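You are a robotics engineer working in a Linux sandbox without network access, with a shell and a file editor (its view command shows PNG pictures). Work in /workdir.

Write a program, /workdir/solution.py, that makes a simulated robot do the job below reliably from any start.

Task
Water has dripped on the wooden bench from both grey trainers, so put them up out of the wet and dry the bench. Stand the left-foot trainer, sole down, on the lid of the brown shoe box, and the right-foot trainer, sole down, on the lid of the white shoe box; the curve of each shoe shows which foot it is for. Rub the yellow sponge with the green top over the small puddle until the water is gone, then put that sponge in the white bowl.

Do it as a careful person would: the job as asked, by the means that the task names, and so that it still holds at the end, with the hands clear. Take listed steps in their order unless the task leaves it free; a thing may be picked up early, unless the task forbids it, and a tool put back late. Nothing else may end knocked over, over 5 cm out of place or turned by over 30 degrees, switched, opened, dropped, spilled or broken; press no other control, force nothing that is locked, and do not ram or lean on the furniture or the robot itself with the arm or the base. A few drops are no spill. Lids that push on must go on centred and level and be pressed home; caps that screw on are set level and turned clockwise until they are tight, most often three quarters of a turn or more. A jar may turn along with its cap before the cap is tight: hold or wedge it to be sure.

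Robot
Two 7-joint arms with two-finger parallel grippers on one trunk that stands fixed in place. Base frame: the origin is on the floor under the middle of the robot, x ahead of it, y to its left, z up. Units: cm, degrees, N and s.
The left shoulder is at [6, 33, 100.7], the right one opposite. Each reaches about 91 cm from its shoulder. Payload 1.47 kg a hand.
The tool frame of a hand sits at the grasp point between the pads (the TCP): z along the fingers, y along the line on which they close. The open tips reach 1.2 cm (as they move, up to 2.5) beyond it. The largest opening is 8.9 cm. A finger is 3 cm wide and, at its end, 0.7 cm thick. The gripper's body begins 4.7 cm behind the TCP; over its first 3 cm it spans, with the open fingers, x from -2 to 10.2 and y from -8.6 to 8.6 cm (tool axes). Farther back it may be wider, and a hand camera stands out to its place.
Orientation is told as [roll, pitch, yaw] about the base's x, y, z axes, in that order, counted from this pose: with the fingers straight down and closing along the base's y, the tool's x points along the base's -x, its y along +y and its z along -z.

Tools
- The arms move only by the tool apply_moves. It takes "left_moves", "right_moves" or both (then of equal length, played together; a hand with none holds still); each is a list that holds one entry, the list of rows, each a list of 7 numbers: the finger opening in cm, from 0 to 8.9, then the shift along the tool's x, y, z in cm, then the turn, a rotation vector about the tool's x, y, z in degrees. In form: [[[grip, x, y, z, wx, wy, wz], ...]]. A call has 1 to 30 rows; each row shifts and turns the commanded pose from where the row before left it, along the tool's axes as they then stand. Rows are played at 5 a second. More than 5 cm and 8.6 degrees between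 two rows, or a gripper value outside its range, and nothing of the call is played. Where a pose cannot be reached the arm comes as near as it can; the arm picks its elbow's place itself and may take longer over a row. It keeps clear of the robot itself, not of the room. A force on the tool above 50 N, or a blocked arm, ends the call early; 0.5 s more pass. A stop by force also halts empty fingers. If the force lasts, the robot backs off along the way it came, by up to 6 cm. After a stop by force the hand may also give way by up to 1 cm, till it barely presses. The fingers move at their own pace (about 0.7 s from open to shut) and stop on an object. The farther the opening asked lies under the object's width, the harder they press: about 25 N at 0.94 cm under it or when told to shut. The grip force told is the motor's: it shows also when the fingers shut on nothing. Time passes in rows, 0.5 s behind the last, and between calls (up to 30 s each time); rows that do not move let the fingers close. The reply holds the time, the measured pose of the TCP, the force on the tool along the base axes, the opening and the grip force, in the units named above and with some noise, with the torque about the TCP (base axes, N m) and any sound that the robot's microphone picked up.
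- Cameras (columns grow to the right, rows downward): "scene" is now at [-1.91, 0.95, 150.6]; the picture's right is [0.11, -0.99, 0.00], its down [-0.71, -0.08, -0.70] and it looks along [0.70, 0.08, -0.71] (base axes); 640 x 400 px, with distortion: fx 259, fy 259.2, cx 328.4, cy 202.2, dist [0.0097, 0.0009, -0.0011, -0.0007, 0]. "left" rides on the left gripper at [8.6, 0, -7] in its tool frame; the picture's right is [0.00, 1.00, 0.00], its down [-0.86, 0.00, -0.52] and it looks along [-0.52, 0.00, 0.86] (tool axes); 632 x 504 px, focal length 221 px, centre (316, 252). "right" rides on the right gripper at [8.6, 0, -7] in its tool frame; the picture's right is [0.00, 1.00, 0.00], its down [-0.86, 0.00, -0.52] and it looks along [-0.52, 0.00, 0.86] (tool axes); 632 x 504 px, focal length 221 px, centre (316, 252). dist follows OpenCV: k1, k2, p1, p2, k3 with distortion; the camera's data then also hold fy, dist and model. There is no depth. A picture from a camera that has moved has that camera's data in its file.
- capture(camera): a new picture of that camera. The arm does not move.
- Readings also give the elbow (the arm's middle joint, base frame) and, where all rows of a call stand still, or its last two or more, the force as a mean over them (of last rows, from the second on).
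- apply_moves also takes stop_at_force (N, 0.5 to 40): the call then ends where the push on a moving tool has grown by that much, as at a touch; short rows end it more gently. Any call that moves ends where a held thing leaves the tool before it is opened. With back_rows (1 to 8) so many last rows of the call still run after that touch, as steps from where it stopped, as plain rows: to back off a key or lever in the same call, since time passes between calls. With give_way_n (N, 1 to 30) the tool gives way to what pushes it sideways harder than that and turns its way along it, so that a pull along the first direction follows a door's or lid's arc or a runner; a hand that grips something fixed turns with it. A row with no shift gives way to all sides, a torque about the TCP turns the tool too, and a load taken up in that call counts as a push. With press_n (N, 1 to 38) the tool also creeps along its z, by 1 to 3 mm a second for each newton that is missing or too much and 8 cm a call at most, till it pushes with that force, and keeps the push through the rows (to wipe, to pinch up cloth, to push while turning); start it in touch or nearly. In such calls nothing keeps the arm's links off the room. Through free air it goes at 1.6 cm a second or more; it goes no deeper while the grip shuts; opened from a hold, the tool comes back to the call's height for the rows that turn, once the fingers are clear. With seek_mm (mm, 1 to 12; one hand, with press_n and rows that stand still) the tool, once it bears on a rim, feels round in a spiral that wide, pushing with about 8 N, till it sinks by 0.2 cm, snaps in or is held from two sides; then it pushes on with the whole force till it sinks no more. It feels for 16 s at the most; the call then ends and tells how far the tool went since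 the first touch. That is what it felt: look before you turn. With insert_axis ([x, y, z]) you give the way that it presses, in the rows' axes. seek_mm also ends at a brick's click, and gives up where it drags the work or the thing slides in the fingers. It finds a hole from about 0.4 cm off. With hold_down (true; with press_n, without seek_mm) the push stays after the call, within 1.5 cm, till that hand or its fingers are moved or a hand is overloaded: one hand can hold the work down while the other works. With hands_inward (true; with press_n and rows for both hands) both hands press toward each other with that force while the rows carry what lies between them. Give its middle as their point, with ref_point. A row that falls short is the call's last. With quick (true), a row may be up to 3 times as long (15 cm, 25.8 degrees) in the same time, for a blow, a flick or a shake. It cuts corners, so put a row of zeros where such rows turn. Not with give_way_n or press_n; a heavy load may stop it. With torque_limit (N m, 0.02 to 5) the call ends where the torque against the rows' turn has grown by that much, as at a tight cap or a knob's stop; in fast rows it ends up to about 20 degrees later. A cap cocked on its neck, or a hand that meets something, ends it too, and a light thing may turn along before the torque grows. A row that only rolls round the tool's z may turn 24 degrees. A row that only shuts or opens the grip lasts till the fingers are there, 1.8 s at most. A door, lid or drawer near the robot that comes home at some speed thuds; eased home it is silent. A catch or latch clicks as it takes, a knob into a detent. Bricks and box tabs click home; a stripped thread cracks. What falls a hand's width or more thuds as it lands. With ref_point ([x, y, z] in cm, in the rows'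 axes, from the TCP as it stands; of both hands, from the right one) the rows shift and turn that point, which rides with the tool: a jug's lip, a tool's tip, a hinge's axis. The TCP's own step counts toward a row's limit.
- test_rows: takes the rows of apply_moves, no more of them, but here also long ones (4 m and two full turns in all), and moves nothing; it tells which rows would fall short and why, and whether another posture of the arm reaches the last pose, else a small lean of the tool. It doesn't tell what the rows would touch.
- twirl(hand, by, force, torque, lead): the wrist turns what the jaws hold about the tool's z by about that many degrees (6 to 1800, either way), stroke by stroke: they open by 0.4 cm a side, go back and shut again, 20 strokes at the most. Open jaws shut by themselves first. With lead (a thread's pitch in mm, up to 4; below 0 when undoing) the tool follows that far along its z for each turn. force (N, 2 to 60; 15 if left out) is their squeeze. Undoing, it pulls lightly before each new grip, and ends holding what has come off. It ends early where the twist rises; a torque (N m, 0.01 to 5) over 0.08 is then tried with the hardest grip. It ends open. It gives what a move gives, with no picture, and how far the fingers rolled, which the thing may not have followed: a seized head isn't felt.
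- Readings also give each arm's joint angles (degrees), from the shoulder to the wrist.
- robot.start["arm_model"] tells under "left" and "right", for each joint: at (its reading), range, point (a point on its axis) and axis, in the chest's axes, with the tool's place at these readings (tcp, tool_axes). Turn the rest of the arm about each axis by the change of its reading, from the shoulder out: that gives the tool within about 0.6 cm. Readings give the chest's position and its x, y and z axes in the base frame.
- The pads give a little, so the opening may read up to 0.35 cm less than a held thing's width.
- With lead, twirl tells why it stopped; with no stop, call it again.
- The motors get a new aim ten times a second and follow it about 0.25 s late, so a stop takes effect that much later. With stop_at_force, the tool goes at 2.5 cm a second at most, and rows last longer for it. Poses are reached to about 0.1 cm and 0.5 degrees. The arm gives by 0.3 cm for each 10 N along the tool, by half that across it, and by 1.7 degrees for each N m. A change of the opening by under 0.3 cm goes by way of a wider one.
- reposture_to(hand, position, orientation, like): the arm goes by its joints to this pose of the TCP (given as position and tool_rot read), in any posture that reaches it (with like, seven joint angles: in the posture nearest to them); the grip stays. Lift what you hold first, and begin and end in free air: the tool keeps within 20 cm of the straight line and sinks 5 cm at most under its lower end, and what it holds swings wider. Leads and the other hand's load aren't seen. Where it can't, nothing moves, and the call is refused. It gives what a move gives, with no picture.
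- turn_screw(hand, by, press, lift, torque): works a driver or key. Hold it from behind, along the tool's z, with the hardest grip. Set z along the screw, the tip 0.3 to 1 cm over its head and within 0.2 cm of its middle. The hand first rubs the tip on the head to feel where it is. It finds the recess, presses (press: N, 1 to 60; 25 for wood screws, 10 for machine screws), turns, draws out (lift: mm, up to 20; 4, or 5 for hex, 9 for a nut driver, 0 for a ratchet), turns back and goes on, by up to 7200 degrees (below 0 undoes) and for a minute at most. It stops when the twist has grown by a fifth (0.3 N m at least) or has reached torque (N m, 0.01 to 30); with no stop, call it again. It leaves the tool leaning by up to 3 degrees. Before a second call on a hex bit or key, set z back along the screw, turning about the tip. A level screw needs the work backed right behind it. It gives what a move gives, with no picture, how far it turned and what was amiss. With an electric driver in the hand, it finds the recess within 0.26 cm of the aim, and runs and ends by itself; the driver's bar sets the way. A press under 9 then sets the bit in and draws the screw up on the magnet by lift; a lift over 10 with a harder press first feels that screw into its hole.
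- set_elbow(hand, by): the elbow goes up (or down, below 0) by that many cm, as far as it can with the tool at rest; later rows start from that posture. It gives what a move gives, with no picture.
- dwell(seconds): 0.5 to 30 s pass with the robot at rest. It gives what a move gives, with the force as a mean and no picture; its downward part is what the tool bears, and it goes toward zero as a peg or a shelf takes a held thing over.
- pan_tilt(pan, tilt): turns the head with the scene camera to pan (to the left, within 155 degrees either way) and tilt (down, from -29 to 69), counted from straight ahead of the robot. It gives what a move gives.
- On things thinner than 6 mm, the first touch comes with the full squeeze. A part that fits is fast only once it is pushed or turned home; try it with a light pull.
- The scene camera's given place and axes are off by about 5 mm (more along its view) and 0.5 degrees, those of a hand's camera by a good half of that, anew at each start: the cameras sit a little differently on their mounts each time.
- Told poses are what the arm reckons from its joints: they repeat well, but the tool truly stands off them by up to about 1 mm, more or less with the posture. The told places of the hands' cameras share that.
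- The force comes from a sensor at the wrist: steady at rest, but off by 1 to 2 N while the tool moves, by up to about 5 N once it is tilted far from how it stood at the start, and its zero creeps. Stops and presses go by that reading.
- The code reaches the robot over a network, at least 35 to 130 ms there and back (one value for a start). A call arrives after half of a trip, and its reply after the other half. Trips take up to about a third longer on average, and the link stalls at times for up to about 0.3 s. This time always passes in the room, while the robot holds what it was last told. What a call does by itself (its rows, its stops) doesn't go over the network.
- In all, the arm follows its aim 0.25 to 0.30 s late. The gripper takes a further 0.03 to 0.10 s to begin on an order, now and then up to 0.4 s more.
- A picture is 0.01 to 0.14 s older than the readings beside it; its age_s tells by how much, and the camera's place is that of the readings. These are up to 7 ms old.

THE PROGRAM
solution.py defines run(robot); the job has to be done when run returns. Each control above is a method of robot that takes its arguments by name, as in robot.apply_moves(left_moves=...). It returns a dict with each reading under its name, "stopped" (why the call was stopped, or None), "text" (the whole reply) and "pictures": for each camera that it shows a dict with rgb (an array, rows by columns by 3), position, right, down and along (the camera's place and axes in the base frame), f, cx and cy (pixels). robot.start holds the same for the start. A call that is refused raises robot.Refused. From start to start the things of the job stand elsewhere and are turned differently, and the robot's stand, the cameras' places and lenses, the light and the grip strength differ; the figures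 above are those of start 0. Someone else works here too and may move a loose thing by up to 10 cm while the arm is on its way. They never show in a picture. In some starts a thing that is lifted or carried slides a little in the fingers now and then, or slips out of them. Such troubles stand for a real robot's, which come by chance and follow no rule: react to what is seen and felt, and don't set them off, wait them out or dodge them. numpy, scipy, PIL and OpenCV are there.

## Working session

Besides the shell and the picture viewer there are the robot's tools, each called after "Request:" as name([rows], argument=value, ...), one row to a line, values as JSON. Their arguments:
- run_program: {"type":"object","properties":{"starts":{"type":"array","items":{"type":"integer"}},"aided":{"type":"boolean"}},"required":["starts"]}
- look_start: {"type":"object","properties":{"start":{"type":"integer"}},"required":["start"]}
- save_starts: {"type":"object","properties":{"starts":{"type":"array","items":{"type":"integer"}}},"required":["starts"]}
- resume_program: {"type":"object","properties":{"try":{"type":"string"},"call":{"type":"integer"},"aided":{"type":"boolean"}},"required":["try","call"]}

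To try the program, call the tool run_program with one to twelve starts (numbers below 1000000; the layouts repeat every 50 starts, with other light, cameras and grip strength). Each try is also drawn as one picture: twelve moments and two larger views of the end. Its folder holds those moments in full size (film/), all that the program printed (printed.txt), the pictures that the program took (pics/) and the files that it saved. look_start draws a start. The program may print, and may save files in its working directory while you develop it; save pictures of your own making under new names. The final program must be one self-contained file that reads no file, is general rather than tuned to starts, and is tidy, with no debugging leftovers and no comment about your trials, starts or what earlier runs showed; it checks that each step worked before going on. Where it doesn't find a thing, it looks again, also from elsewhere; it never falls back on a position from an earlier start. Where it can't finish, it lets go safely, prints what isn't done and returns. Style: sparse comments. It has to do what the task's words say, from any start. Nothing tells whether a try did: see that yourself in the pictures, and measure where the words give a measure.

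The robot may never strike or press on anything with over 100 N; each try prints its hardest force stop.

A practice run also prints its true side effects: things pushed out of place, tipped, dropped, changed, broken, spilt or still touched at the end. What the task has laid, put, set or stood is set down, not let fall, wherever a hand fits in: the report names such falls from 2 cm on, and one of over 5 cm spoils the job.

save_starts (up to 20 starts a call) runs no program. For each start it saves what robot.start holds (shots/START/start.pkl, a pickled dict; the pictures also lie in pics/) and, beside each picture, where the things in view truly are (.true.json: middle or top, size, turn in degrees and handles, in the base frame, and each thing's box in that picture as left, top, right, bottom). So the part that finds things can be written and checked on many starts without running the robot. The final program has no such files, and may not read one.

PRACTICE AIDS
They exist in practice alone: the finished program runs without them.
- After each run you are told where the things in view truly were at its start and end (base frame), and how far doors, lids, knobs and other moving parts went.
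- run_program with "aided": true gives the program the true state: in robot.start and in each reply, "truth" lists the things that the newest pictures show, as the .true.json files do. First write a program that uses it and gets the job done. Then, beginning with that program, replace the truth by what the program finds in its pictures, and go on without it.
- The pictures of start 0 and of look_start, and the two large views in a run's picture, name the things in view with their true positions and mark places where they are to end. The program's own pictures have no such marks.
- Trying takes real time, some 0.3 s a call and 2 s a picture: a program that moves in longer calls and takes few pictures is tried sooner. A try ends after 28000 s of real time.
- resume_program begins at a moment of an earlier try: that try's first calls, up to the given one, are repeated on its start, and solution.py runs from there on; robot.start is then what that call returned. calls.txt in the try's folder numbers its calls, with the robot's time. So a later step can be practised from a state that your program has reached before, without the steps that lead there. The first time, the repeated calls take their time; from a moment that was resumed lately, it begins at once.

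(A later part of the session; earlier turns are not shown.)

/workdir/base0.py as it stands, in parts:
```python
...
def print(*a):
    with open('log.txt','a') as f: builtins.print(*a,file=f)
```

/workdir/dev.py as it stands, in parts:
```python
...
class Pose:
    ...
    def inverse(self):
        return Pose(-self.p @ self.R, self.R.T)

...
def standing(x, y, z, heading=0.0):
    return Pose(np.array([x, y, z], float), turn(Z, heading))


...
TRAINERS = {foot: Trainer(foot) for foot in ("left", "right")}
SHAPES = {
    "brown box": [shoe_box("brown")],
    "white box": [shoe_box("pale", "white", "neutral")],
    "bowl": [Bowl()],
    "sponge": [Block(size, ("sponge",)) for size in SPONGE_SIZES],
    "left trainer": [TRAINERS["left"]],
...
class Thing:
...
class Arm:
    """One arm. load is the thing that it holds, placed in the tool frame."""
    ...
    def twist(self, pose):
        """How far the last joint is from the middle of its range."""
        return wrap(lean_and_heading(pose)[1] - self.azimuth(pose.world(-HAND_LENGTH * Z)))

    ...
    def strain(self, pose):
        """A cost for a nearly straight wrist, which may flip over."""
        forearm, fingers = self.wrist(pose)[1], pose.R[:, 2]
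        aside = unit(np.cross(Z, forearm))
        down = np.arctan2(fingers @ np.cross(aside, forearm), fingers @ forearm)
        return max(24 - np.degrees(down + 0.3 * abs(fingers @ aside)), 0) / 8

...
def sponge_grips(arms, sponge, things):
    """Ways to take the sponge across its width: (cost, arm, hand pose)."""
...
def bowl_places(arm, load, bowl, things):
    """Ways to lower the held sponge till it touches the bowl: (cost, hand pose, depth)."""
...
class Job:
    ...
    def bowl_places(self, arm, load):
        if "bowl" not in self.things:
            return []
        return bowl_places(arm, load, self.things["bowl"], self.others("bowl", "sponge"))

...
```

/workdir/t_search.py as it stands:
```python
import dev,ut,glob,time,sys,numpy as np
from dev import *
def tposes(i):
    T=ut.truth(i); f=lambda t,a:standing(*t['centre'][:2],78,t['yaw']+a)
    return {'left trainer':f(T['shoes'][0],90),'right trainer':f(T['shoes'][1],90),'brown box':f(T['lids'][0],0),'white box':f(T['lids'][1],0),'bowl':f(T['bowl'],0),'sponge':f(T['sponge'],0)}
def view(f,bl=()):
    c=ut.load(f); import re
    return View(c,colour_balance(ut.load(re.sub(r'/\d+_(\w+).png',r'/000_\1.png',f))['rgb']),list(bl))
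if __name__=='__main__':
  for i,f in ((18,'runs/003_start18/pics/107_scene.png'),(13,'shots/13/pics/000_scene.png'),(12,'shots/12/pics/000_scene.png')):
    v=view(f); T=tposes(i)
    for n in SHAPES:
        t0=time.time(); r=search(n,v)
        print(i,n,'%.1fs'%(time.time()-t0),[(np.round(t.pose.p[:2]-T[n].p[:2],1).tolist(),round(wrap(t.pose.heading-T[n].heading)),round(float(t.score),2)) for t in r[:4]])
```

```bash
cd /workdir && cat src/e_job.py
```

```text
# ---------------------------------------------------------------- the job

HOMES = {"left trainer": "brown box", "right trainer": "white box"}
LEVELS = {"left trainer": (BENCH, LID), "right trainer": (BENCH, LID), "sponge": (BENCH, LID)}
ATTEMPTS, ROUNDS = 5, 24

Step = namedtuple("Step", "flaw needs action")


class Job:
    def __init__(self, robot):
        self.rig = Rig(robot)
        self.arms = self.rig.arms
        self.first_views = [self.rig.view(arm.name, robot.start["pictures"][arm.name])
                            for arm in self.arms]
        self.things = {}
        self.unseen = set()
        self.held = None
        self.refuge = None
        self.tried = []
        self.attempts = Counter()
        self.drip_zone = None
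        self.puddle = np.zeros((0, 3))
        self.dry = False

    def others(self, *names):
        return [thing for name, thing in self.things.items() if name not in names]

    # Looking

    def find(self, name, view, anywhere=False):
        """Place a thing by a view, and tell whether it shows there."""
        bowl = self.things.get("bowl")
        if name == "sponge" and bowl and holds_sponge(bowl, view):
            self.things[name] = Thing(SHAPES[name][0], bowl.pose + 1.6 * Z)
            return True
        known, others = None if anywhere else self.things[name], self.others(name)
        found = []
        if known:
            thing = fit(known, [view], others)
            if thing.seen > 0.3 and plausible(name, thing, view, others, expected=True):
                found.append(replace(thing, score=thing.score + 0.04))
        if not found or found[0].score < 0.8 or name == "sponge":
            found += [thing for level in LEVELS.get(name, [BENCH])
                      for thing in search(name, view, others, level, known and known.pose.p)
                      if thing.seen > (0.5 if known else 0.75)
                      and plausible(name, thing, view, others)]
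        usual = known.shape if known else SHAPES[name][0]
        found = [thing for thing in found if thing.score > (0.5 if known else 0.6)]
        if found:
            self.things[name] = max(found, key=lambda t: t.score + 0.1 * (t.shape is usual))
        return bool(found)

    def follow(self, name, *looks):
        """Find a thing again by the first look that shows it, and tell whether it has stayed."""
        before = self.things[name].pose
        if not any(self.find(name, look()) for look in looks):
            raise Trouble(f"the {name} is out of sight")
        now = self.things[name].pose
        swing = wrap(now.heading - before.heading, 360 if name in HOMES else 180)
        if name not in HOMES:
            self.things[name] = replace(self.things[name],
                                        pose=standing(*now.p, before.heading + swing))
        return np.linalg.norm(now.p - before.p) < 1.8 and (name == "bowl" or abs(swing) < 8)

    def viewpoints(self):
        for pan in (0, 30, -30):
            yield self.rig.overview(pan)
        for arm in self.arms:
            for y in (45, 12):
                arm.move(hand_pose((42, y * arm.side, 122), 0, 35))
                yield arm.look()
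            self.rig.park()

    def survey(self):
        """Look over the bench, from more places until all that the next step needs is seen."""
        self.rig.park()
        self.unseen = set(SHAPES)
        for view in self.viewpoints():
            for name in [name for name in SHAPES if name in self.unseen]:
                if (name in self.things and self.find(name, view)
                        or self.find(name, view, anywhere=True)):
                    self.unseen.remove(name)
            if self.drip_zone is None and all(name in self.things for name in HOMES):
                self.sort_out()
                self.drip_zone = np.mean([self.things[name].pose.p for name in HOMES], axis=0)
            elif self.drip_zone is not None and not self.dry:
                puddle = find_puddle(view, self.others(), self.drip_zone)
                self.puddle = max(self.puddle, puddle, key=len)
            step = self.next_step()
            if not (step and self.lacking(step)):
                break
        self.rig.park()

    def sort_out(self):
        """With the hands' first pictures, tell the feet apart and true up the head camera."""
        views = self.first_views
        left, right = (sum(leftness(self.things[name], view, self.others(name)) for view in views)
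                       for name in HOMES)
        if right > left:
            self.swap_trainers()
        shifts = []
        for (name, thing), view in product(self.things.items(), views):
            closer = fit(thing, [view], self.others(name))
            if min(closer.score, closer.seen) > 0.7:
                shifts.append(closer.pose.p - thing.pose.p)
        if len(shifts) > 2:
            self.rig.head_offset = np.median(shifts, axis=0)
            self.things = {name: replace(thing, pose=thing.pose + self.rig.head_offset)
                           for name, thing in self.things.items()}

    def swap_trainers(self):
        trainers = [self.things.pop(name, None) for name in HOMES]
        for name, trainer in zip(HOMES, trainers[::-1]):
            if trainer:
                self.things[name] = replace(trainer, shape=SHAPES[name][0])

    def at_home(self, name):
        trainer, box = self.things.get(name), self.things.get(HOMES[name])
        if not (trainer and box) or name in self.unseen:
            return False
        offset = box.pose.local(trainer.pose.p) - BOX_SIZE[2] * Z
        across = abs(wrap(trainer.pose.heading - box.pose.heading, 180))
        return all(abs(offset) < (5, 5, 1.5)) and across < 35 and trainer.pose.tilt < 10

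    def sponge_in_bowl(self):
        sponge, bowl = self.things.get("sponge"), self.things.get("bowl")
        if not (sponge and bowl) or "sponge" in self.unseen:
            return False
        return np.linalg.norm(sponge.middle - bowl.middle) < 5.5

    def pending(self):
        steps = [Step(f"the {name} is not on the {box}", {name, box}, partial(self.put_up, name))
                 for name, box in HOMES.items() if not self.at_home(name)]
        if not self.dry:
            steps.append(Step("the puddle is not wiped up", {"sponge", "puddle"}, self.dry_bench))
        if not self.sponge_in_bowl():
            steps.append(Step("the sponge is not in the bowl", {"sponge", "bowl"}, self.put_away))
        return steps

    def next_step(self):
        return next((step for step in self.pending() if self.attempts[step.flaw] < ATTEMPTS), None)

    def lacking(self, step):
        return sorted(step.needs & (self.unseen if len(self.puddle) else self.unseen | {"puddle"}))

    def attempt(self, step):
        self.attempts[step.flaw] += 1
        if self.lacking(step):
            self.attempts[step.flaw] += 2
            raise Trouble(f"the {self.lacking(step)[0]} is not to be seen")
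        step.action()

    # Taking and leaving

    def travel(self, arm, goal):
        low = [pose for pose in (arm.pose, goal) if pose.p[2] < TRAVEL_HEIGHT - 1]
        arm.move(*map(arm.raised, low), goal)

    def choose(self, name, grips, places):
        """The arm and the grip, in the thing's frame, that best serve to take it and to leave it."""
        thing, options = self.things[name], []
        for cost, arm, hand in sorted(grips, key=lambda grip: grip[0]):
            cost += sum(hand.near(earlier, 2, 8) for earlier in self.tried)
            if all(cost < option[0] for option in options):
                load = replace(thing, pose=hand.inverse() @ thing.pose)
                onward = min((place[0] for place in places(arm, load)), default=30)
                options.append((cost + onward, arm, thing.pose.inverse() @ hand))
        return cheapest(options, f"no hand gets at the {name}")[1:]

    def pick(self, arm, name, grip, way_in, opening):
        """Close in on a thing, see that it is still there, and take it."""
        if arm.room(self.things[name].pose @ grip, arm.opening, self.others(name)) < 0.2:
            raise Trouble(f"there is no room for the hand at the {name}")
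        arm.move(self.things[name].pose @ (grip - way_in), pace=3)
        if not self.follow(name, arm.look):
            raise Trouble(f"the {name} has moved")
        hand, outset, wide = self.things[name].pose @ grip, arm.pose, arm.opening
        self.tried.append(hand)
        try:
            if arm.feel(hand, 4) and not arm.pose.near(hand, 1.2, 5):
                raise Trouble(f"the fingers meet something at the {name}")
            arm.take(self.things[name], opening)
        except Trouble:
            arm.set_opening(wide)
            arm.move(outset, pace=2)
            raise
        del self.things[name]
        self.held, self.refuge = name, hand

    def release(self, arm, laden=0.0):
        """Let go, and feel by the loss of its weight that a trainer stays behind."""
        pose = arm.pose @ arm.load.pose
        pose = standing(*pose.p[:2], LID if pose.p[2] > LID - 3 else BENCH, pose.heading)
        thing = self.things[self.held] = replace(arm.load, pose=pose)
        if self.held == "sponge":
            arm.let_go(thing.shape.size[1] + SPONGE_SLACK / 2)
            return
        arm.let_go(COLLAR_OPENING)
        hand = arm.pose
        for back in (1.4, 2.4, 0.4):
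            arm.move(*out_of_collar(arm, hand, thing, back), pace=2)
            if arm.weight < laden - 1.1:
                return
            arm.feel(hand, 4)
        raise Trouble(f"the {self.held} hangs on a finger")

    def free_hands(self):
        """Set down what a hand still holds: at its refuge or, if that has failed, right here."""
        for arm in self.arms:
            if arm.load:
                refuge, self.refuge = self.refuge, None
                if refuge:
                    self.travel(arm, refuge + 4 * Z)
                laden, lowest = arm.weight, arm.pose.world(arm.load.points())[:, 2].min()
                arm.feel(arm.pose + (BENCH - 1 - lowest) * Z, 4)
                self.release(arm, laden)

    # The trainers

    def put_up(self, name):
        box = HOMES[name]
        arm, grip = self.choose(name, collar_grips(self.arms, self.things[name], self.others(name)),
                                lambda arm, load: lid_places(arm, hanging(load), self.things[box]))
        self.travel(arm, self.things[name].pose @ grip + HOVER)
        view = arm.look()
        self.follow(name, lambda: view)
        trainer = self.things[name]
        if leftness(trainer, view, self.others(name)) * trainer.shape.outer < -0.03:
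            self.swap_trainers()
            raise Trouble("this trainer is for the other foot")
        arm.opening = COLLAR_OPENING
        self.pick(arm, name, grip, COLLAR_DEPTH * grip.R[:, 2], 0)
        arm.load = hanging(arm.load)

        arm.move(arm.pose + (LID + 6 - trainer.pose.p[2]) * Z, pace=2.5)
        self.check_hold(arm, arm.look())
        place = self.lid_place(arm, box)
        sag = shortfall(arm.pose.world(arm.load.points())[:, 2].min(), LID + 4)
        arm.move(*[arm.pose + sag * Z] * int(sag > 0), place + [-17, 0, 7], pace=3.5)
        view = arm.look()
        self.check_hold(arm, view)
        self.find(box, view)
        for _ in range(3):
            place = self.lid_place(arm, box)
            arm.move(place + 3.5 * Z, pace=3)
            if self.follow(box, self.rig.overview, arm.look):
                break
        else:
            raise Trouble(f"the {box} keeps moving")
        laden = arm.weight
        if not arm.feel(place - 2 * Z, 4) or not arm.pose.near(place, 2.5, 5):
            raise Trouble(f"the {name} does not come to rest on the lid")
        self.release(arm, laden)

    def lid_place(self, arm, box):
        return cheapest(lid_places(arm, arm.load, self.things[box]),
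                        f"the {box} is out of the {arm.name} arm's reach")[1]

    def check_hold(self, arm, view):
        """See whether the load has slid in the fingers."""
        hand = arm.pose
        expected = replace(arm.load, pose=hand @ arm.load.pose)
        load = fit(expected, [view.with_blockers(arm.finger_pieces())], freedom=PINCHED)
        if load.score > 0.6 and not load.pose.near(expected.pose, 3, 14):
            arm.load = replace(load, pose=hand.inverse() @ load.pose)
        return load

    # The sponge

    def dry_bench(self):
        arm = self.take_sponge()
        self.wipe(arm)
        # Otherwise the sponge is set down in the open, to be gripped for a longer reach.
        if any(place[0] <= 3.5 for place in self.bowl_places(arm, arm.load)):
            self.put_in_bowl(arm)

    def put_away(self):
        self.put_in_bowl(self.take_sponge())

    def bowl_places(self, arm, load):
        if "bowl" not in self.things:
            return []
        return bowl_places(arm, load, self.things["bowl"], self.others("bowl", "sponge"))

    def take_sponge(self):
        grips = list(sponge_grips(self.arms, self.things["sponge"], self.others("sponge")))
        if not grips:
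            self.draw_out_sponge()
            grips = sponge_grips(self.arms, self.things["sponge"], self.others("sponge"))
        arm, grip = self.choose("sponge", grips, self.bowl_places)
        self.rig.park(but=arm)
        shape = self.things["sponge"].shape
        arm.opening = shape.size[1] + SPONGE_SLACK
        self.travel(arm, self.things["sponge"].pose @ grip + HOVER)
        self.follow("sponge", arm.look)
        if self.things["sponge"].shape is not shape:
            raise Trouble("the sponge does not lie as it seemed")
        self.pick(arm, "sponge", grip, -4.5 * Z, shape.size[1] * SPONGE_SQUEEZE)
        return arm

    def draw_out_sponge(self):
        sponge = self.things["sponge"]
        _, arm, hand, shift = cheapest(drags(self.arms, sponge, self.others("sponge")),
                                       "no hand gets at the sponge")
        self.travel(arm, hand + HOVER)
        if not self.follow("sponge", arm.look):
            raise Trouble("the sponge has moved")
        hand += self.things["sponge"].pose.p - sponge.pose.p
        arm.opening = DRAG_OPENING
        arm.move(hand + 2.5 * Z, pace=2.5)
        before = self.things["sponge"].pose.p
        self.find("sponge", arm.look())
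        if np.linalg.norm(self.things["sponge"].pose.p - before) > 1.8:
            raise Trouble("the sponge has moved")
        if not arm.feel(hand - 1.5 * Z, 3):
            raise Trouble("the fingers do not feel the sponge")
        arm.move(arm.pose + shift, pace=0.8)
        arm.move(arm.pose + 4 * Z, pace=2)
        arm.opening = WIDE_OPEN
        arm.move(arm.pose + 9 * Z, pace=2)
        self.follow("sponge", arm.look, self.rig.overview)

    def wipe(self, arm):
        middle = self.puddle.mean(axis=0)
        hand = cheapest(bench_places(arm, arm.load, middle, self.others()),
                        "the puddle is out of reach")[1]
        lookout = cheapest(lookouts(arm, hand, self.others()), "there is no room at the puddle")[1]
        self.travel(arm, lookout)
        self.refuge = hand
        water = self.water_left(arm)
        water = water if len(water) > len(self.puddle) / 2 else self.puddle
        for force in (5, 6, 7, 8):
            shifts = strokes(hand, water)
            arm.move(hand + shifts[0] + 3 * Z)
            if not arm.feel(hand + shifts[0] - Z, 3):
                raise Trouble("the sponge does not bear on the bench")
            start = arm.pose - shifts[0]
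            arm.move(*(start + shift for shift in shifts[1:]), pace=2, press_n=force,
                     insert_axis=(-Z @ start.R).tolist())
            arm.move(arm.pose + 3 * Z, lookout, pace=3.5)
            water = self.water_left(arm)
            if len(water) == 0:
                self.dry = True
                return
        raise Trouble("water is left on the bench")

    def water_left(self, arm):
        """The points about the puddle that one camera sees wet and the other does not see dry."""
        views = arm.look(), self.rig.overview()
        films = np.array([wetness(view, self.others()) for view in views])
        distance = cKDTree(self.puddle).query(BENCH_GRID, distance_upper_bound=5)[0]
        if np.isnan(films).all(axis=0)[distance < 0.1].mean() > 0.1:
            raise Trouble("the puddle's place is hidden")
        wet = (films > 0.8 * WET).any(axis=0) & (distance < 5)
        for film in films:
            wet &= ndimage.binary_dilation(~(film < 0.5 * WET), iterations=3)
        return BENCH_GRID[ndimage.binary_opening(wet, np.ones((2, 2)))]

    def put_in_bowl(self, arm):
        def plan():
            return cheapest(self.bowl_places(arm, arm.load), "the sponge needs another grip")[1:]

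        hand, depth = plan()
        self.travel(arm, hand + turn(Z, hand.heading) @ [-20, 0, TRAVEL_HEIGHT - hand.p[2]])
        arm.raise_elbow()
        self.follow("bowl", arm.look, self.rig.overview)
        for _ in range(3):
            hand, depth = plan()
            arm.move(over_rim(hand, depth), pace=3)
            if self.follow("bowl", arm.look, self.rig.overview):
                break
        else:
            raise Trouble("the bowl keeps moving")
        if arm.feel(hand - 0.4 * Z, 2.5) and not arm.pose.near(hand, 2, 5):
            raise Trouble("the sponge meets something over the bowl")
        self.release(arm)
        out = over_rim(hand, depth)
        arm.move(out, arm.raised(out), pace=2.5)
        self.follow("sponge", arm.look, self.rig.overview)


def run(robot):
    job = Job(robot)
    for _ in range(ROUNDS):
        try:
            job.free_hands()
            job.survey()
            step = job.next_step()
            if step is None:
                break
            job.attempt(step)
        except Trouble as trouble:
            print(f"Setback: {trouble}.")
    if job.pending():
        print("Not done: " + "; ".join(step.flaw for step in job.pending()) + ".")
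    else:
        print("Both trainers are up, the bench is dry and the sponge is in the bowl.")
```

```bash
cd /workdir && ls runs | tail -30 && ls runs/020_start269 runs/020_start269/film && sed -n 58,74p runs/020_start269/calls.txt | cut -c1-260
```

```text
018_start162
018_start164
018_start165
018_start166
018_start167
018_start168
019_start200
019_start201
019_start204
019_start205
019_start206
019_start207
019_start208
019_start209
019_start210
019_start213
019_start215
019_start219
020_start202
020_start203
020_start211
020_start212
020_start214
020_start216
020_start217
020_start218
020_start250
020_start256
020_start258
020_start269
runs/020_start269:
calls.txt
film
film.png
log.txt
pics
printed.txt
rec.pkl
solution.py

runs/020_start269/film:
00_0s.png
01_15s.png
02_39s.png
03_53s.png
04_76s.png
05_91s.png
06_114s.png
07_132s.png
08_148s.png
09_178s.png
10_220s.png
11_244s.png
58 148.1 s apply_moves
59 148.3 s capture
60 156.8 s apply_moves
61 159.6 s apply_moves
62 159.8 s capture
63 162.4 s apply_moves
64 162.6 s capture
65 166.1 s apply_moves
66 170.1 s apply_moves
67 177.7 s apply_moves
68 177.8 s capture
69 180.5 s apply_moves
70 180.6 s capture
71 182.6 s apply_moves
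72 190.1 s apply_moves
73 191.7 s apply_moves
74 194.4 s apply_moves
```

View /workdir/runs/020_start269/film.png

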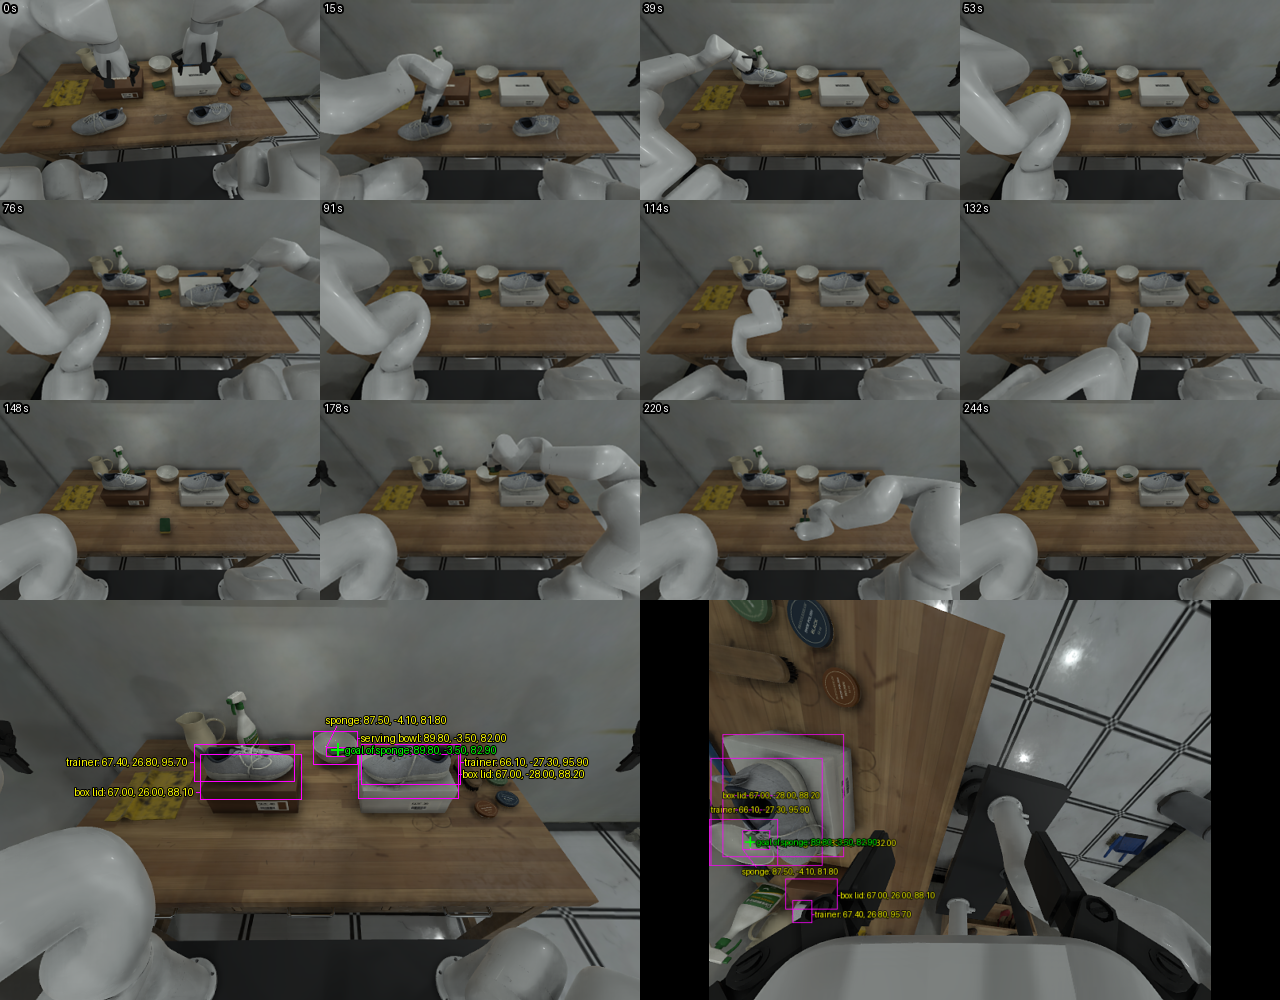

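```bash
cd /workdir && cat > pudcmp.py <<'E'
import sys, glob, cv2, numpy as np
rows=[]
for d in sorted(glob.glob(f'runs/{sys.argv[1]}_*')):
    fs=sorted(glob.glob(d+'/pics/*scene.png'))
    ims=[cv2.imread(f) for f in (fs[1] if len(fs)>2 else fs[0], fs[-1])]
    g=170/np.percentile(ims[1][190:290,260:400],90)
    c=[cv2.resize(np.clip(i[190:290,255:400]*g,0,255).astype(np.uint8),None,fx=1.6,fy=1.6,interpolation=cv2.INTER_CUBIC) for i in ims]
    t=np.hstack(c); cv2.putText(t,d.split('_')[-1],(3,12),0,.45,(255,255,255),1)
    rows.append(cv2.copyMakeBorder(t,2,2,4,4,0))
while len(rows)%3: rows.append(rows[0]*0)
cv2.imwrite('/tmp/pud.png',np.vstack([np.hstack(rows[i:i+3]) for i in range(0,len(rows),3)]))
E
python pudcmp.py 020; cat devlog.py 2>/dev/null | head -80; cat mk.sh; cat dry.py | head -120
```

```text
# ---- development logging
import pickle as _pk, traceback as _tb
_REC=[]; _TR={}
def _log(*a):
    with open('log.txt','a') as f: print(*a,file=f)
def _ps(P): return '(%.1f %.1f %.1f h%.0f t%.0f)'%(*P.p,P.heading,min(P.tilt,180-P.tilt))
_call=Rig.call
def _c(self,control,**k):
    try: r=_call(self,control,**k)
    except Trouble as t: _log('REFUSED',t); raise
    _REC.append((control,k,{a:b for a,b in r.items() if a!='pictures'}))
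    s='#%d %.1fs %s'%(len(_REC),self.readings['time_s'],k.get('camera',control))
    for a in self.arms:
        if a.name+'_moves' in k: s+=' %s n%d %s F%s o%s/%s'%(a.name,len(k[a.name+'_moves'][0]),_ps(a.pose),r[a.name+'_ft_force'],r[a.name+'_opening'],r[a.name+'_finger_force'])
    extra=[l[:90] for l in r.get('text','').split('\n') if l and not l.startswith(('time_s','left_','right_','chest','head','stopped'))]
    _log(s,(r.get('stopped') or '')[:90],*(extra if control!='capture' else []))
    for t in r.get('truth',[]):
        if t['name'] in('trainer','sponge','serving bowl','box lid'):
            key=(t['name'],t['centre'][1]>0 if t['name'] in('trainer','box lid') else 0)
            if key not in _TR or np.linalg.norm(np.subtract(t['centre'],_TR[key]))>0.4: _TR[key]=t['centre']; _log('      TRUE',t['name'],t['centre'],t.get('yaw'))
    return r
Rig.call=_c
_find=Job.find
def _f(self,name,view,anywhere=False):
    old=self.things.get(name); ok=_find(self,name,view,anywhere); t=self.things.get(name)
    _log('    find',name,'ANY' if anywhere else '',(_ps(t.pose)+' s%.2f v%.2f'%(t.score,t.seen)+(' d%.1f'%np.linalg.norm(t.pose.p-old.pose.p) if old else '')+(' SIDE' if t.shape.size[2]==6.6 else '')) if ok else 'MISS'); return ok
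Job.find=_f
_ch=Job.check_hold
def _h(self,arm,view):
    old=arm.pose@arm.load.pose; t=_ch(self,arm,view); _log('    hold',_ps(old),'->',_ps(t.pose),'s%.2f v%.2f'%(t.score,t.seen)); return t
Job.check_hold=_h
_wl=Job.water_left
def _w(self,*a):
    w=_wl(self,*a); _log('    water',len(w),w.mean(0).round(1) if len(w) else '','of',len(self.puddle),self.puddle.mean(0).round(1)); return w
Job.water_left=_w
_ti=Trouble.__init__
def _t(self,*a): _ti(self,*a); _log('TROUBLE',*a)
Trouble.__init__=_t
_run=run
def run(robot):
    try: _run(robot)
    except Exception: _log(_tb.format_exc()); print(_tb.format_exc()[-400:])
    _pk.dump(({a:b for a,b in robot.start.items() if a!='pictures'},_REC),open('rec.pkl','wb'))
cd /workdir; cat src/[a-e]_*.py > dev.py
if [ "$1" = final ]; then cp dev.py solution.py; else cat dev.py devlog.py > solution.py; fi
python3 -c "import solution"
import pickle,sys,numpy as np,dev,io,contextlib,collections
from dev import *
from t_search import tposes
VERB=len(sys.argv)>3
class Bot:
    class Refused(Exception): pass
    def __init__(s,i,seed):
        s.start=pickle.load(open(f'shots/{i}/start.pkl','rb')); s.r={k:v for k,v in s.start.items() if k!='pictures'}; rng=np.random.default_rng(seed*100+i)
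        s.T={n:Thing(SHAPES[n][0],p) for n,p in tposes(i).items()}; b=s.T['brown box'].pose.p; s.b=b; s.notes=[]; s.what=''
        s.decor=[Thing(Block((13,13,22),('x',)),standing(b[0]+27,b[1]+29,78)),Thing(Block((8,10,27),('x',)),standing(b[0]+28,b[1]+10,78)),Thing(Block((10,300,200),('x',)),standing(b[0]+44,0,0))]
        while seed:
            n=rng.choice(list(s.T)); t=s.T[n]; d=turn(Z,rng.uniform(0,360))@X*rng.uniform(3,10); t=replace(t,pose=(t.pose+d)@standing(0,0,0,rng.uniform(-1,1)*(180 if n=='sponge' else 40 if n in HOMES else 15)))
            O=[o for m,o in s.T.items() if m!=n]
            if clearance(t.points(),O+s.decor)>.5 and min(clearance(o.points(),[t]) for o in O)>.5 and t.pose.p[0]<(90 if n=='bowl' else 85) and t.pose.p[0]>b[0]-38: s.T[n]=t; s.what='%s %s h%.0f'%(n,t.pose.p[:2].round(),t.pose.heading); break
    def pan_tilt(s,**k): return {}
    def set_elbow(s,**k): return {}
    def apply_moves(s,**k):
        job=s.job; stop=None; fn=[f.name for f in __import__('traceback').extract_stack() if 'dev.py' in f.filename]; where='/'.join(f for f in fn[1:] if f not in('call','play','move'))
        for a in job.arms:
            P=a.pose; sp=rm=lg=99; sn=0; O=[t for n,t in s.T.items() if not(a.load and n==job.held)]+s.decor
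            for r in k.get(a.name+'_moves',[[]])[0]:
                assert np.linalg.norm(r[1:4])<=5 and np.linalg.norm(r[4:])<=8.6,r
                P=P@Pose(np.array(r[1:4]),Rotation.from_rotvec(r[4:],degrees=True).as_matrix()); sp=min(sp,a.spare(P)); sn=max(sn,a.strain(P))
                rm=min(rm,a.room(P,r[0],[t for t in O if not(np.linalg.norm(t.middle-P.p)<(14.5 if isinstance(t.shape,Trainer) else 7) and t.shape.size!=BOX_SIZE)]))
                if a.load:
                    q=P.world(a.load.points()); floor=LID if min(s.T[b].gap(q.mean(0)[None]*[1,1,0])[0] for b in HOMES.values())<0 else BENCH
                    if 'stop_at_force' in k:
                        if q[:,2].min()<floor: stop='as much as was asked'; break
                    else: lg=min(lg,clearance(q,O))
                elif 'stop_at_force' in k and 'draw_out' in where and P.p[2]<83.8: stop='as much as was asked'; break
                s.r[a.name+'_opening']=max(r[0],1.2); s.r[a.name+'_finger_force']=5.
            if 'draw_out' in where and max(P.p[2],a.pose.p[2])<84.5: s.T['sponge']=replace(s.T['sponge'],pose=s.T['sponge'].pose+(P.p-a.pose.p)*[1,1,0])
            if sp<0 or rm<1 or lg<1.5 or sn>1.5 or (VERB and 'press_n' in k and a.load): s.notes.append('%s %s spare %.1f room %.1f load %.1f bend %.0f -> %s h%.0f'%(a.name[0],where.replace('attempt/',''),sp,rm,lg,24-8*sn,P.p.round(),P.heading))
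            s.r[a.name+'_position']=P.p; s.r[a.name+'_tool_rot']=Rotation.from_matrix(P.R@np.diag([-1.,1,-1])).as_euler('xyz',degrees=True)
        return dict(s.r,stopped=stop)
def find(j,n,v,anywhere=False): j.things[n]=j.rig.robot.T[n]; return True
Job.find=find; Rig.view=Rig.look=lambda *a:None; Job.sort_out=lambda j:None; dev.leftness=lambda *a:0; Job.check_hold=lambda *a:None; dev.colour_balance=lambda a:0
dev.find_puddle=lambda v,t,a:plane(B.b[0]-27+np.arange(-4,4,.5),B.b[1]-27+np.arange(-4,4,.5),78.).reshape(-1,3); Job.water_left=lambda *a:np.zeros((0,3))
rel=Job.release
def release(j,a,w=0):
    j.rig.robot.T[j.held]=replace(a.load,pose=a.pose@a.load.pose); rel(j,a,3); j.rig.robot.T[j.held]=j.things[j.held]
Job.release=release; ini=Job.__init__
def init(j,r): r.job=j; ini(j,r)
Job.__init__=init
for seed in eval(sys.argv[1]):
    for i in (eval(sys.argv[2]) if len(sys.argv)>2 else range(20)):
        B=Bot(i,seed); out=io.StringIO()
        with contextlib.redirect_stdout(out): run(B)
        L=[f'{l} x{c}' for l,c in collections.Counter(out.getvalue().split('\n')[:-1]+B.notes).items() if not l.startswith('Both')]
        if L: print(seed,i,B.what,'\n   '+'\n   '.join(L))
```

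View /tmp/pud.png

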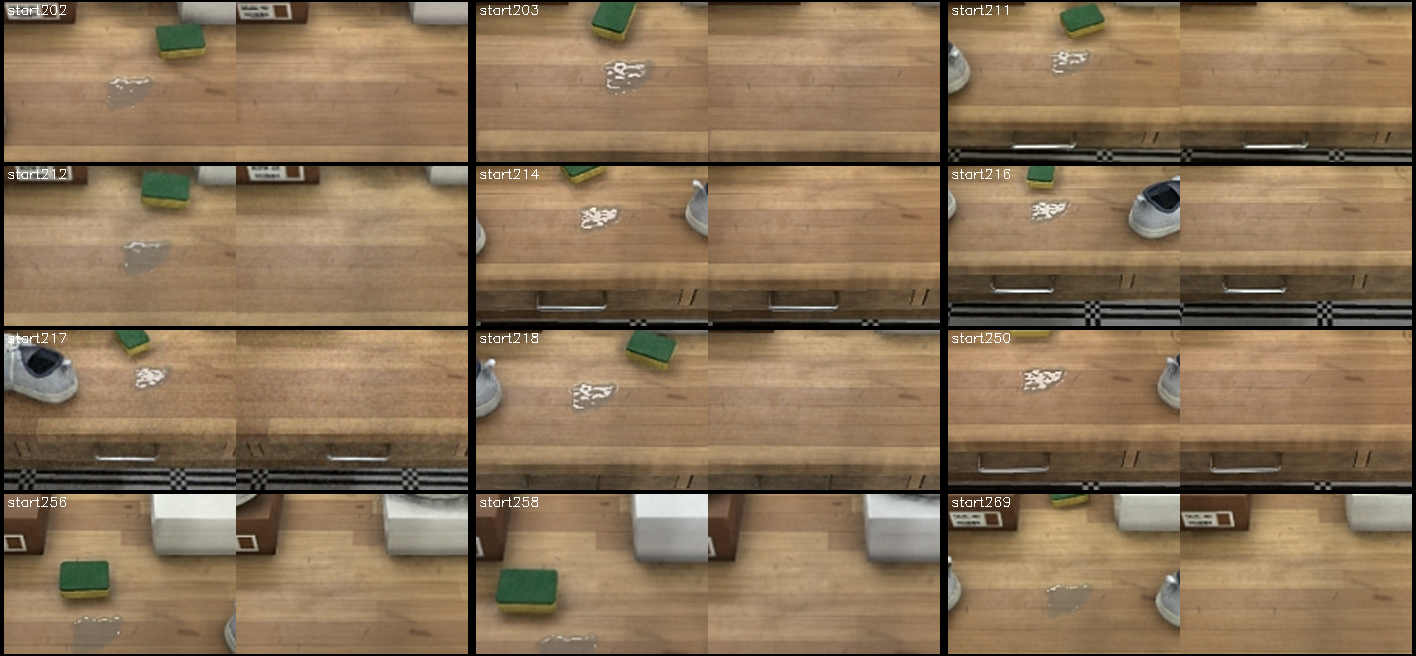

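```bash
cd /workdir && sed -i 's/190:290,255:400/200:325,250:400/; s/fx=1.6,fy=1.6/fx=1.5,fy=1.5/' pudcmp.py && python - <<'E'
import pickle
s,R=pickle.load(open('runs/020_start269/rec.pkl','rb'))
for i in (37,60,61,65,67,69,71,72,77,79,83,85,87,89):
    c,k,r=R[i-1]
    print(i,r['right_joint angles'],r['right_elbow'],r['right_position'])
print(R[68][2]['text'][-700:])
E
python - <<'E'
import sys; sys.path.insert(0,'/workdir')
from dev import *
class Rg: pass
arms=[Arm(Rg(),'left'),Arm(Rg(),'right')]
T={'bb':Thing(SHAPES['brown box'][0],standing(67,26,78,90)),'wb':Thing(SHAPES['white box'][0],standing(67,-28,78,90)),'l':Thing(TRAINERS['left'],standing(67,26.9,90,-86)),'r':Thing(TRAINERS['right'],standing(67,-27,90,85))}
bowl=Thing(SHAPES['bowl'][0],standing(89.8,-3.5,78))
sp=Thing(SHAPES['sponge'][0],standing(40.3,-1,78,0))
for c,a,h in sorted(sponge_grips(arms,sp,list(T.values())+[bowl]),key=lambda g:g[0]):
    load=replace(sp,pose=h.inverse()@sp.pose)
    o=min((p[0] for p in bowl_places(a,load,bowl,list(T.values()))),default=30)
    print(a.name,'%.2f %.2f h%.0f t%.0f tw%.0f strain %.2f'%(c,o,h.heading,180-h.tilt,a.twist(h),a.strain(h)),h.p.round(1))
E
```

```text
37 [3.2, -29.8, -30.3, 100.4, -14.8, 105.3, 47.5] [-4.5, -36.19, 128.39] [28.89, -55.89, 120.0]
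60 [112.0, -30.3, -72.3, 104.1, -1.3, 90.0, -97.6] [15.71, -43.5, 126.79] [39.57, -9.61, 109.15]
61 [163.8, -49.5, -104.7, 84.7, -19.6, 99.5, -120.4] [29.59, -34.6, 118.71] [41.57, -1.02, 96.58]
65 [164.9, -59.7, -113.1, 94.8, -28.9, 83.3, -121.4] [32.69, -35.22, 113.69] [41.52, -0.89, 81.55]
67 [161.5, -14.9, -130.4, 101.9, -39.9, 37.3, 44.2] [17.49, -32.6, 128.1] [65.58, -6.41, 106.69]
69 [175.6, -82.7, -88.3, 48.1, -108.9, 66.2, 40.4] [35.4, -29.99, 104.61] [83.99, -4.45, 92.77]
71 [175.4, -86.2, -84.9, 48.3, -114.1, 66.0, 40.8] [35.5, -30.1, 103.1] [84.41, -4.66, 90.99]
72 [170.1, -83.5, -64.2, 74.8, -52.8, 125.2, -94.6] [35.2, -33.31, 106.3] [41.6, -0.93, 100.59]
77 [45.8, -49.5, -41.8, 96.8, -35.3, 119.2, 71.8] [-5.21, -49.61, 122.72] [28.89, -56.07, 120.16]
79 [70.8, -15.3, -15.1, 140.3, -47.0, 44.0, 86.1] [6.4, -36.1, 130.31] [37.44, -0.96, 96.34]
83 [65.1, 6.4, -15.2, 142.7, -70.9, 24.5, 114.5] [10.7, -26.08, 129.29] [37.74, -0.89, 81.58]
85 [64.7, 11.0, -48.3, 103.7, 13.9, 37.7, -9.3] [13.4, -26.51, 128.8] [65.49, -11.7, 106.77]
87 [32.5, 61.3, -30.1, 47.3, 33.7, 45.0, -12.8] [30.92, -20.21, 110.81] [83.52, -5.71, 92.52]
89 [30.4, 69.1, -27.5, 43.0, 34.2, 40.6, -12.5] [32.31, -20.37, 106.78] [84.53, -5.27, 86.04]
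103.9, 18.7]
left_elbow: [6.5, 24.4, 129.21]
right_position: [83.99, -4.45, 92.77]
right_tool_rot: [-0.3, 37.5, -172.8]
right_ft_force: [0.3, 1.3, 0.4]
right_moment: [-0.15, 0.12, -0.07]
right_opening: 4.72
right_finger_force: 5.3
right_joint angles: [175.6, -82.7, -88.3, 48.1, -108.9, 66.2, 40.4]
right_elbow: [35.4, -29.99, 104.61]
right hand out of reach, approached as far as the arm can: row 9 (row 9: joint 1 at its end (1 is at the shoulder); short by 0.6 cm and 0.0 degrees)
right joints allow a turn about the tool's z of: [130.0, -210.0]
chest position: [-0.01, -0.01, 100.71]
chest axes: [[1.0, -0.0002, 0.0001], [0.0002, 1.0, -0.0001], [-0.0001, 0.0001, 1.0]]
head pan, tilt: [0.1, 48.0]
left 1.05 10.14 h0 t22 tw55 strain 0.18 [39.5 -1.  81.5]
right 1.19 8.31 h0 t10 tw-47 strain 0.00 [39.9 -1.  81.3]
left 1.21 30.00 h0 t10 tw49 strain 0.00 [39.9 -1.  81.3]
right 1.25 7.12 h0 t22 tw-53 strain 0.40 [39.5 -1.  81.5]
right 1.48 30.00 h0 t0 tw-43 strain 0.00 [40.3 -1.  81.1]
left 1.50 30.00 h0 t0 tw45 strain 0.00 [40.3 -1.  81.1]
left 1.74 9.05 h180 t33 tw-145 strain 0.00 [41.5 -1.  81.5]
left 1.74 9.05 h0 t33 tw60 strain 0.97 [39.1 -1.  81.5]
left 1.85 10.14 h180 t22 tw-143 strain 0.00 [41.1 -1.  81.5]
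right 1.87 7.12 h180 t22 tw144 strain 0.00 [41.1 -1.  81.5]
right 1.91 6.08 h180 t33 tw147 strain 0.00 [41.5 -1.  81.5]
right 1.98 6.08 h0 t33 tw-58 strain 1.23 [39.1 -1.  81.5]
left 2.21 30.00 h180 t10 tw-139 strain 0.00 [40.7 -1.  81.3]
right 2.23 8.31 h180 t10 tw141 strain 0.00 [40.7 -1.  81.3]
left 2.46 7.40 h0 t33 tw62 strain 0.87 [37.5 -1.  81.5]
left 2.50 30.00 h180 t0 tw-135 strain 0.00 [40.3 -1.  81.1]
right 2.52 30.00 h180 t0 tw137 strain 0.00 [40.3 -1.  81.1]
left 2.63 7.40 h180 t33 tw-146 strain 0.00 [43.1 -1.  81.5]
right 2.70 5.44 h0 t33 tw-61 strain 1.13 [37.5 -1.  81.5]
right 2.81 5.44 h180 t33 tw148 strain 0.00 [43.1 -1.  81.5]
left 3.26 5.97 h180 t43 tw-148 strain 0.00 [43.3 -1.  81.5]
right 3.44 4.80 h180 t43 tw149 strain 0.00 [43.3 -1.  81.5]
left 3.53 5.97 h0 t43 tw67 strain 1.45 [37.3 -1.  81.5]
right 3.80 4.80 h0 t43 tw-66 strain 1.73 [37.3 -1.  81.5]
```

```bash
cd /workdir && cat lg.sh && for f in runs/01[4-9]_*/log.txt runs/020_*/log.txt; do grep -H -E "find .* d([3-9]|[1-9][0-9])\.[0-9]" $f | grep -v "s0.00" ; done | grep -v "^runs/018" | cut -c1-150 | head -40; grep -h TROUBLE runs/01[4-79]_*/log.txt runs/020_*/log.txt | sort | uniq -c | sort -rn | cut -c1-150
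```

```text
sed -E 's/ ?(left|right) joints allow.*//; s/apply_moves //; s/stopped in row ([0-9]+) \((left|right) hand\): the force on the tool changed.*/TOUCH\1/; s/, /,/g; s/^ +/ /' runs/$1/log.txt | grep -vE 'find.* d0\.[0-3]$'
runs/014_start102/log.txt:    find bowl ANY (36.4 -75.4 78.0 h17 t0) s0.53 v1.00 d84.0
runs/014_start102/log.txt:    find sponge  (70.0 -4.1 79.6 h155 t0) s0.69 v0.93 d5.1
runs/014_start102/log.txt:    find sponge  (70.5 -5.5 78.0 h155 t0) s0.75 v0.91 d3.0
runs/014_start110/log.txt:    find bowl ANY (31.7 -72.4 78.0 h1 t0) s0.55 v0.83 d92.9
runs/014_start112/log.txt:    find sponge  (53.6 -7.7 78.0 h81 t0) s0.97 v1.00 d6.8
runs/014_start114/log.txt:    find sponge  (62.2 2.5 78.0 h120 t0) s0.93 v1.00 d6.8
runs/014_start117/log.txt:    find sponge  (63.3 -3.0 78.0 h24 t0) s0.91 v1.00 d3.8
runs/014_start118/log.txt:    find sponge  (57.2 -13.1 78.0 h67 t0) s0.99 v1.00 d3.8
runs/015_start150/log.txt:    find sponge  (63.0 7.2 78.0 h90 t0) s0.92 v1.00 d6.9
runs/015_start155/log.txt:    find sponge  (65.3 -2.8 78.0 h99 t0) s0.94 v1.00 d6.9
runs/015_start159/log.txt:    find sponge  (62.1 -5.4 78.0 h98 t0) s1.01 v1.00 d3.9
runs/015_start163/log.txt:    find sponge  (49.2 -22.4 78.0 h98 t0) s0.94 v1.00 d6.8
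runs/015_start169/log.txt:    find sponge  (50.0 -1.8 78.0 h107 t0) s0.83 v1.00 d18.6
runs/019_start200/log.txt:    find sponge  (63.7 7.3 78.0 h89 t0) s0.89 v1.00 d6.8
runs/019_start205/log.txt:    find sponge  (62.7 2.8 78.0 h98 t0) s0.97 v1.00 d7.0
runs/019_start209/log.txt:    find sponge  (62.2 -5.8 78.0 h98 t0) s0.95 v1.00 d4.0
runs/019_start213/log.txt:    find sponge  (49.2 -22.5 78.0 h95 t0) s0.89 v1.00 d6.8
runs/019_start219/log.txt:    find right trainer  (44.2 -32.8 78.0 h-104 t0) s0.80 v1.00 d4.1
runs/020_start212/log.txt:    find sponge  (53.5 -7.6 78.0 h82 t0) s0.92 v1.00 d6.8
runs/020_start214/log.txt:    find sponge  (65.0 -2.9 78.0 h120 t0) s0.91 v1.00 d6.8
runs/020_start218/log.txt:    find sponge  (57.3 -13.0 78.0 h66 t0) s0.86 v1.00 d3.7
runs/020_start250/log.txt:    find sponge  (63.3 7.5 78.0 h91 t0) s0.87 v1.00 d7.0
      5 TROUBLE the fingers meet something at the sponge
      3 TROUBLE the sponge is out of sight
      3 TROUBLE the right arm falls short
      3 TROUBLE the left hand has lost its hold
      2 TROUBLE the puddle is out of reach
      1 TROUBLE the right trainer is out of sight
      1 TROUBLE the fingers shut on nothing
      1 TROUBLE stopped in row 2 (left hand): the held thing left the tool; the commanded pose is now the measured one
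      1 TROUBLE stopped in row 1 (right hand): the force on the tool passed its limit at 50 N (the readings are from after the stop); the commanded po
      1 TROUBLE stopped in row 1 (left hand): the held thing left the tool; the commanded pose is now the measured one
```

```bash
cd /workdir && grep -l -E "lost its hold|left the tool" runs/*/log.txt runs/*/printed.txt | grep -v "runs/018"; for f in $(grep -l -E "lost its hold|left the tool" runs/*/log.txt | grep -v "runs/018"); do echo == $f; sh lg.sh $(basename $(dirname $f)) | grep -B3 -A1 -E "TROUBLE.*(lost its hold|left the tool)" | cut -c1-200; done
```

```text
runs/015_start106/log.txt
runs/015_start151/log.txt
runs/015_start169/log.txt
runs/005_start10/printed.txt
runs/015_start106/printed.txt
runs/015_start151/printed.txt
runs/015_start169/printed.txt
== runs/015_start106/log.txt
 TRUE trainer [32.8,45.2,84.2] -8.0
#11 24.9s left n9 (35.7 37.9 102.7 h92 t31) F[0.4,-2.1,-0.2] o0.0/16.2 
 TRUE trainer [32.8,46.2,83.8] -7.0
TROUBLE the left hand has lost its hold
#12 25.6s left n10 (35.7 37.9 102.7 h92 t31) F[0.5,-2.2,0.3] o0.0/15.8 stopped in row 1 (left hand): the held thing left the tool; the commanded pose is now the 
TROUBLE stopped in row 1 (left hand): the held thing left the tool; the commanded pose is now the measured one
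#13 28.2s left n10 (29.0 56.0 120.0 h75 t0) F[-0.1,0.1,0.0] o8.88/0.0 
== runs/015_start151/log.txt
 TRUE trainer [51.2,26.1,84.3] 7.0
#11 26.2s left n9 (48.1 18.8 102.5 h91 t31) F[0.1,-0.5,0.2] o0.0/21.4 stopped in row 9 (left hand): the held thing left the tool; the commanded pose is now the 
 TRUE trainer [50.2,26.0,83.8] 6.0
TROUBLE the left hand has lost its hold
#12 30.4s left n14 (28.9 55.9 119.9 h75 t0) F[-0.2,0.0,0.2] o8.88/0.0 
== runs/015_start169/log.txt
 TRUE trainer [38.0,35.4,84.3] 13.0
#11 26.0s left n9 (35.7 28.0 102.5 h97 t32) F[0.0,0.2,0.5] o0.0/18.7 
 TRUE trainer [36.0,35.7,83.8] 8.0
TROUBLE the left hand has lost its hold
#12 26.9s left n12 (35.8 28.0 102.8 h97 t31) F[-0.4,-0.1,1.2] o0.0/20.2 stopped in row 2 (left hand): the held thing left the tool; the commanded pose is now the 
TROUBLE stopped in row 2 (left hand): the held thing left the tool; the commanded pose is now the measured one
#13 30.0s left n12 (29.0 56.0 119.9 h75 t0) F[-0.1,0.4,0.1] o8.87/0.1 
```

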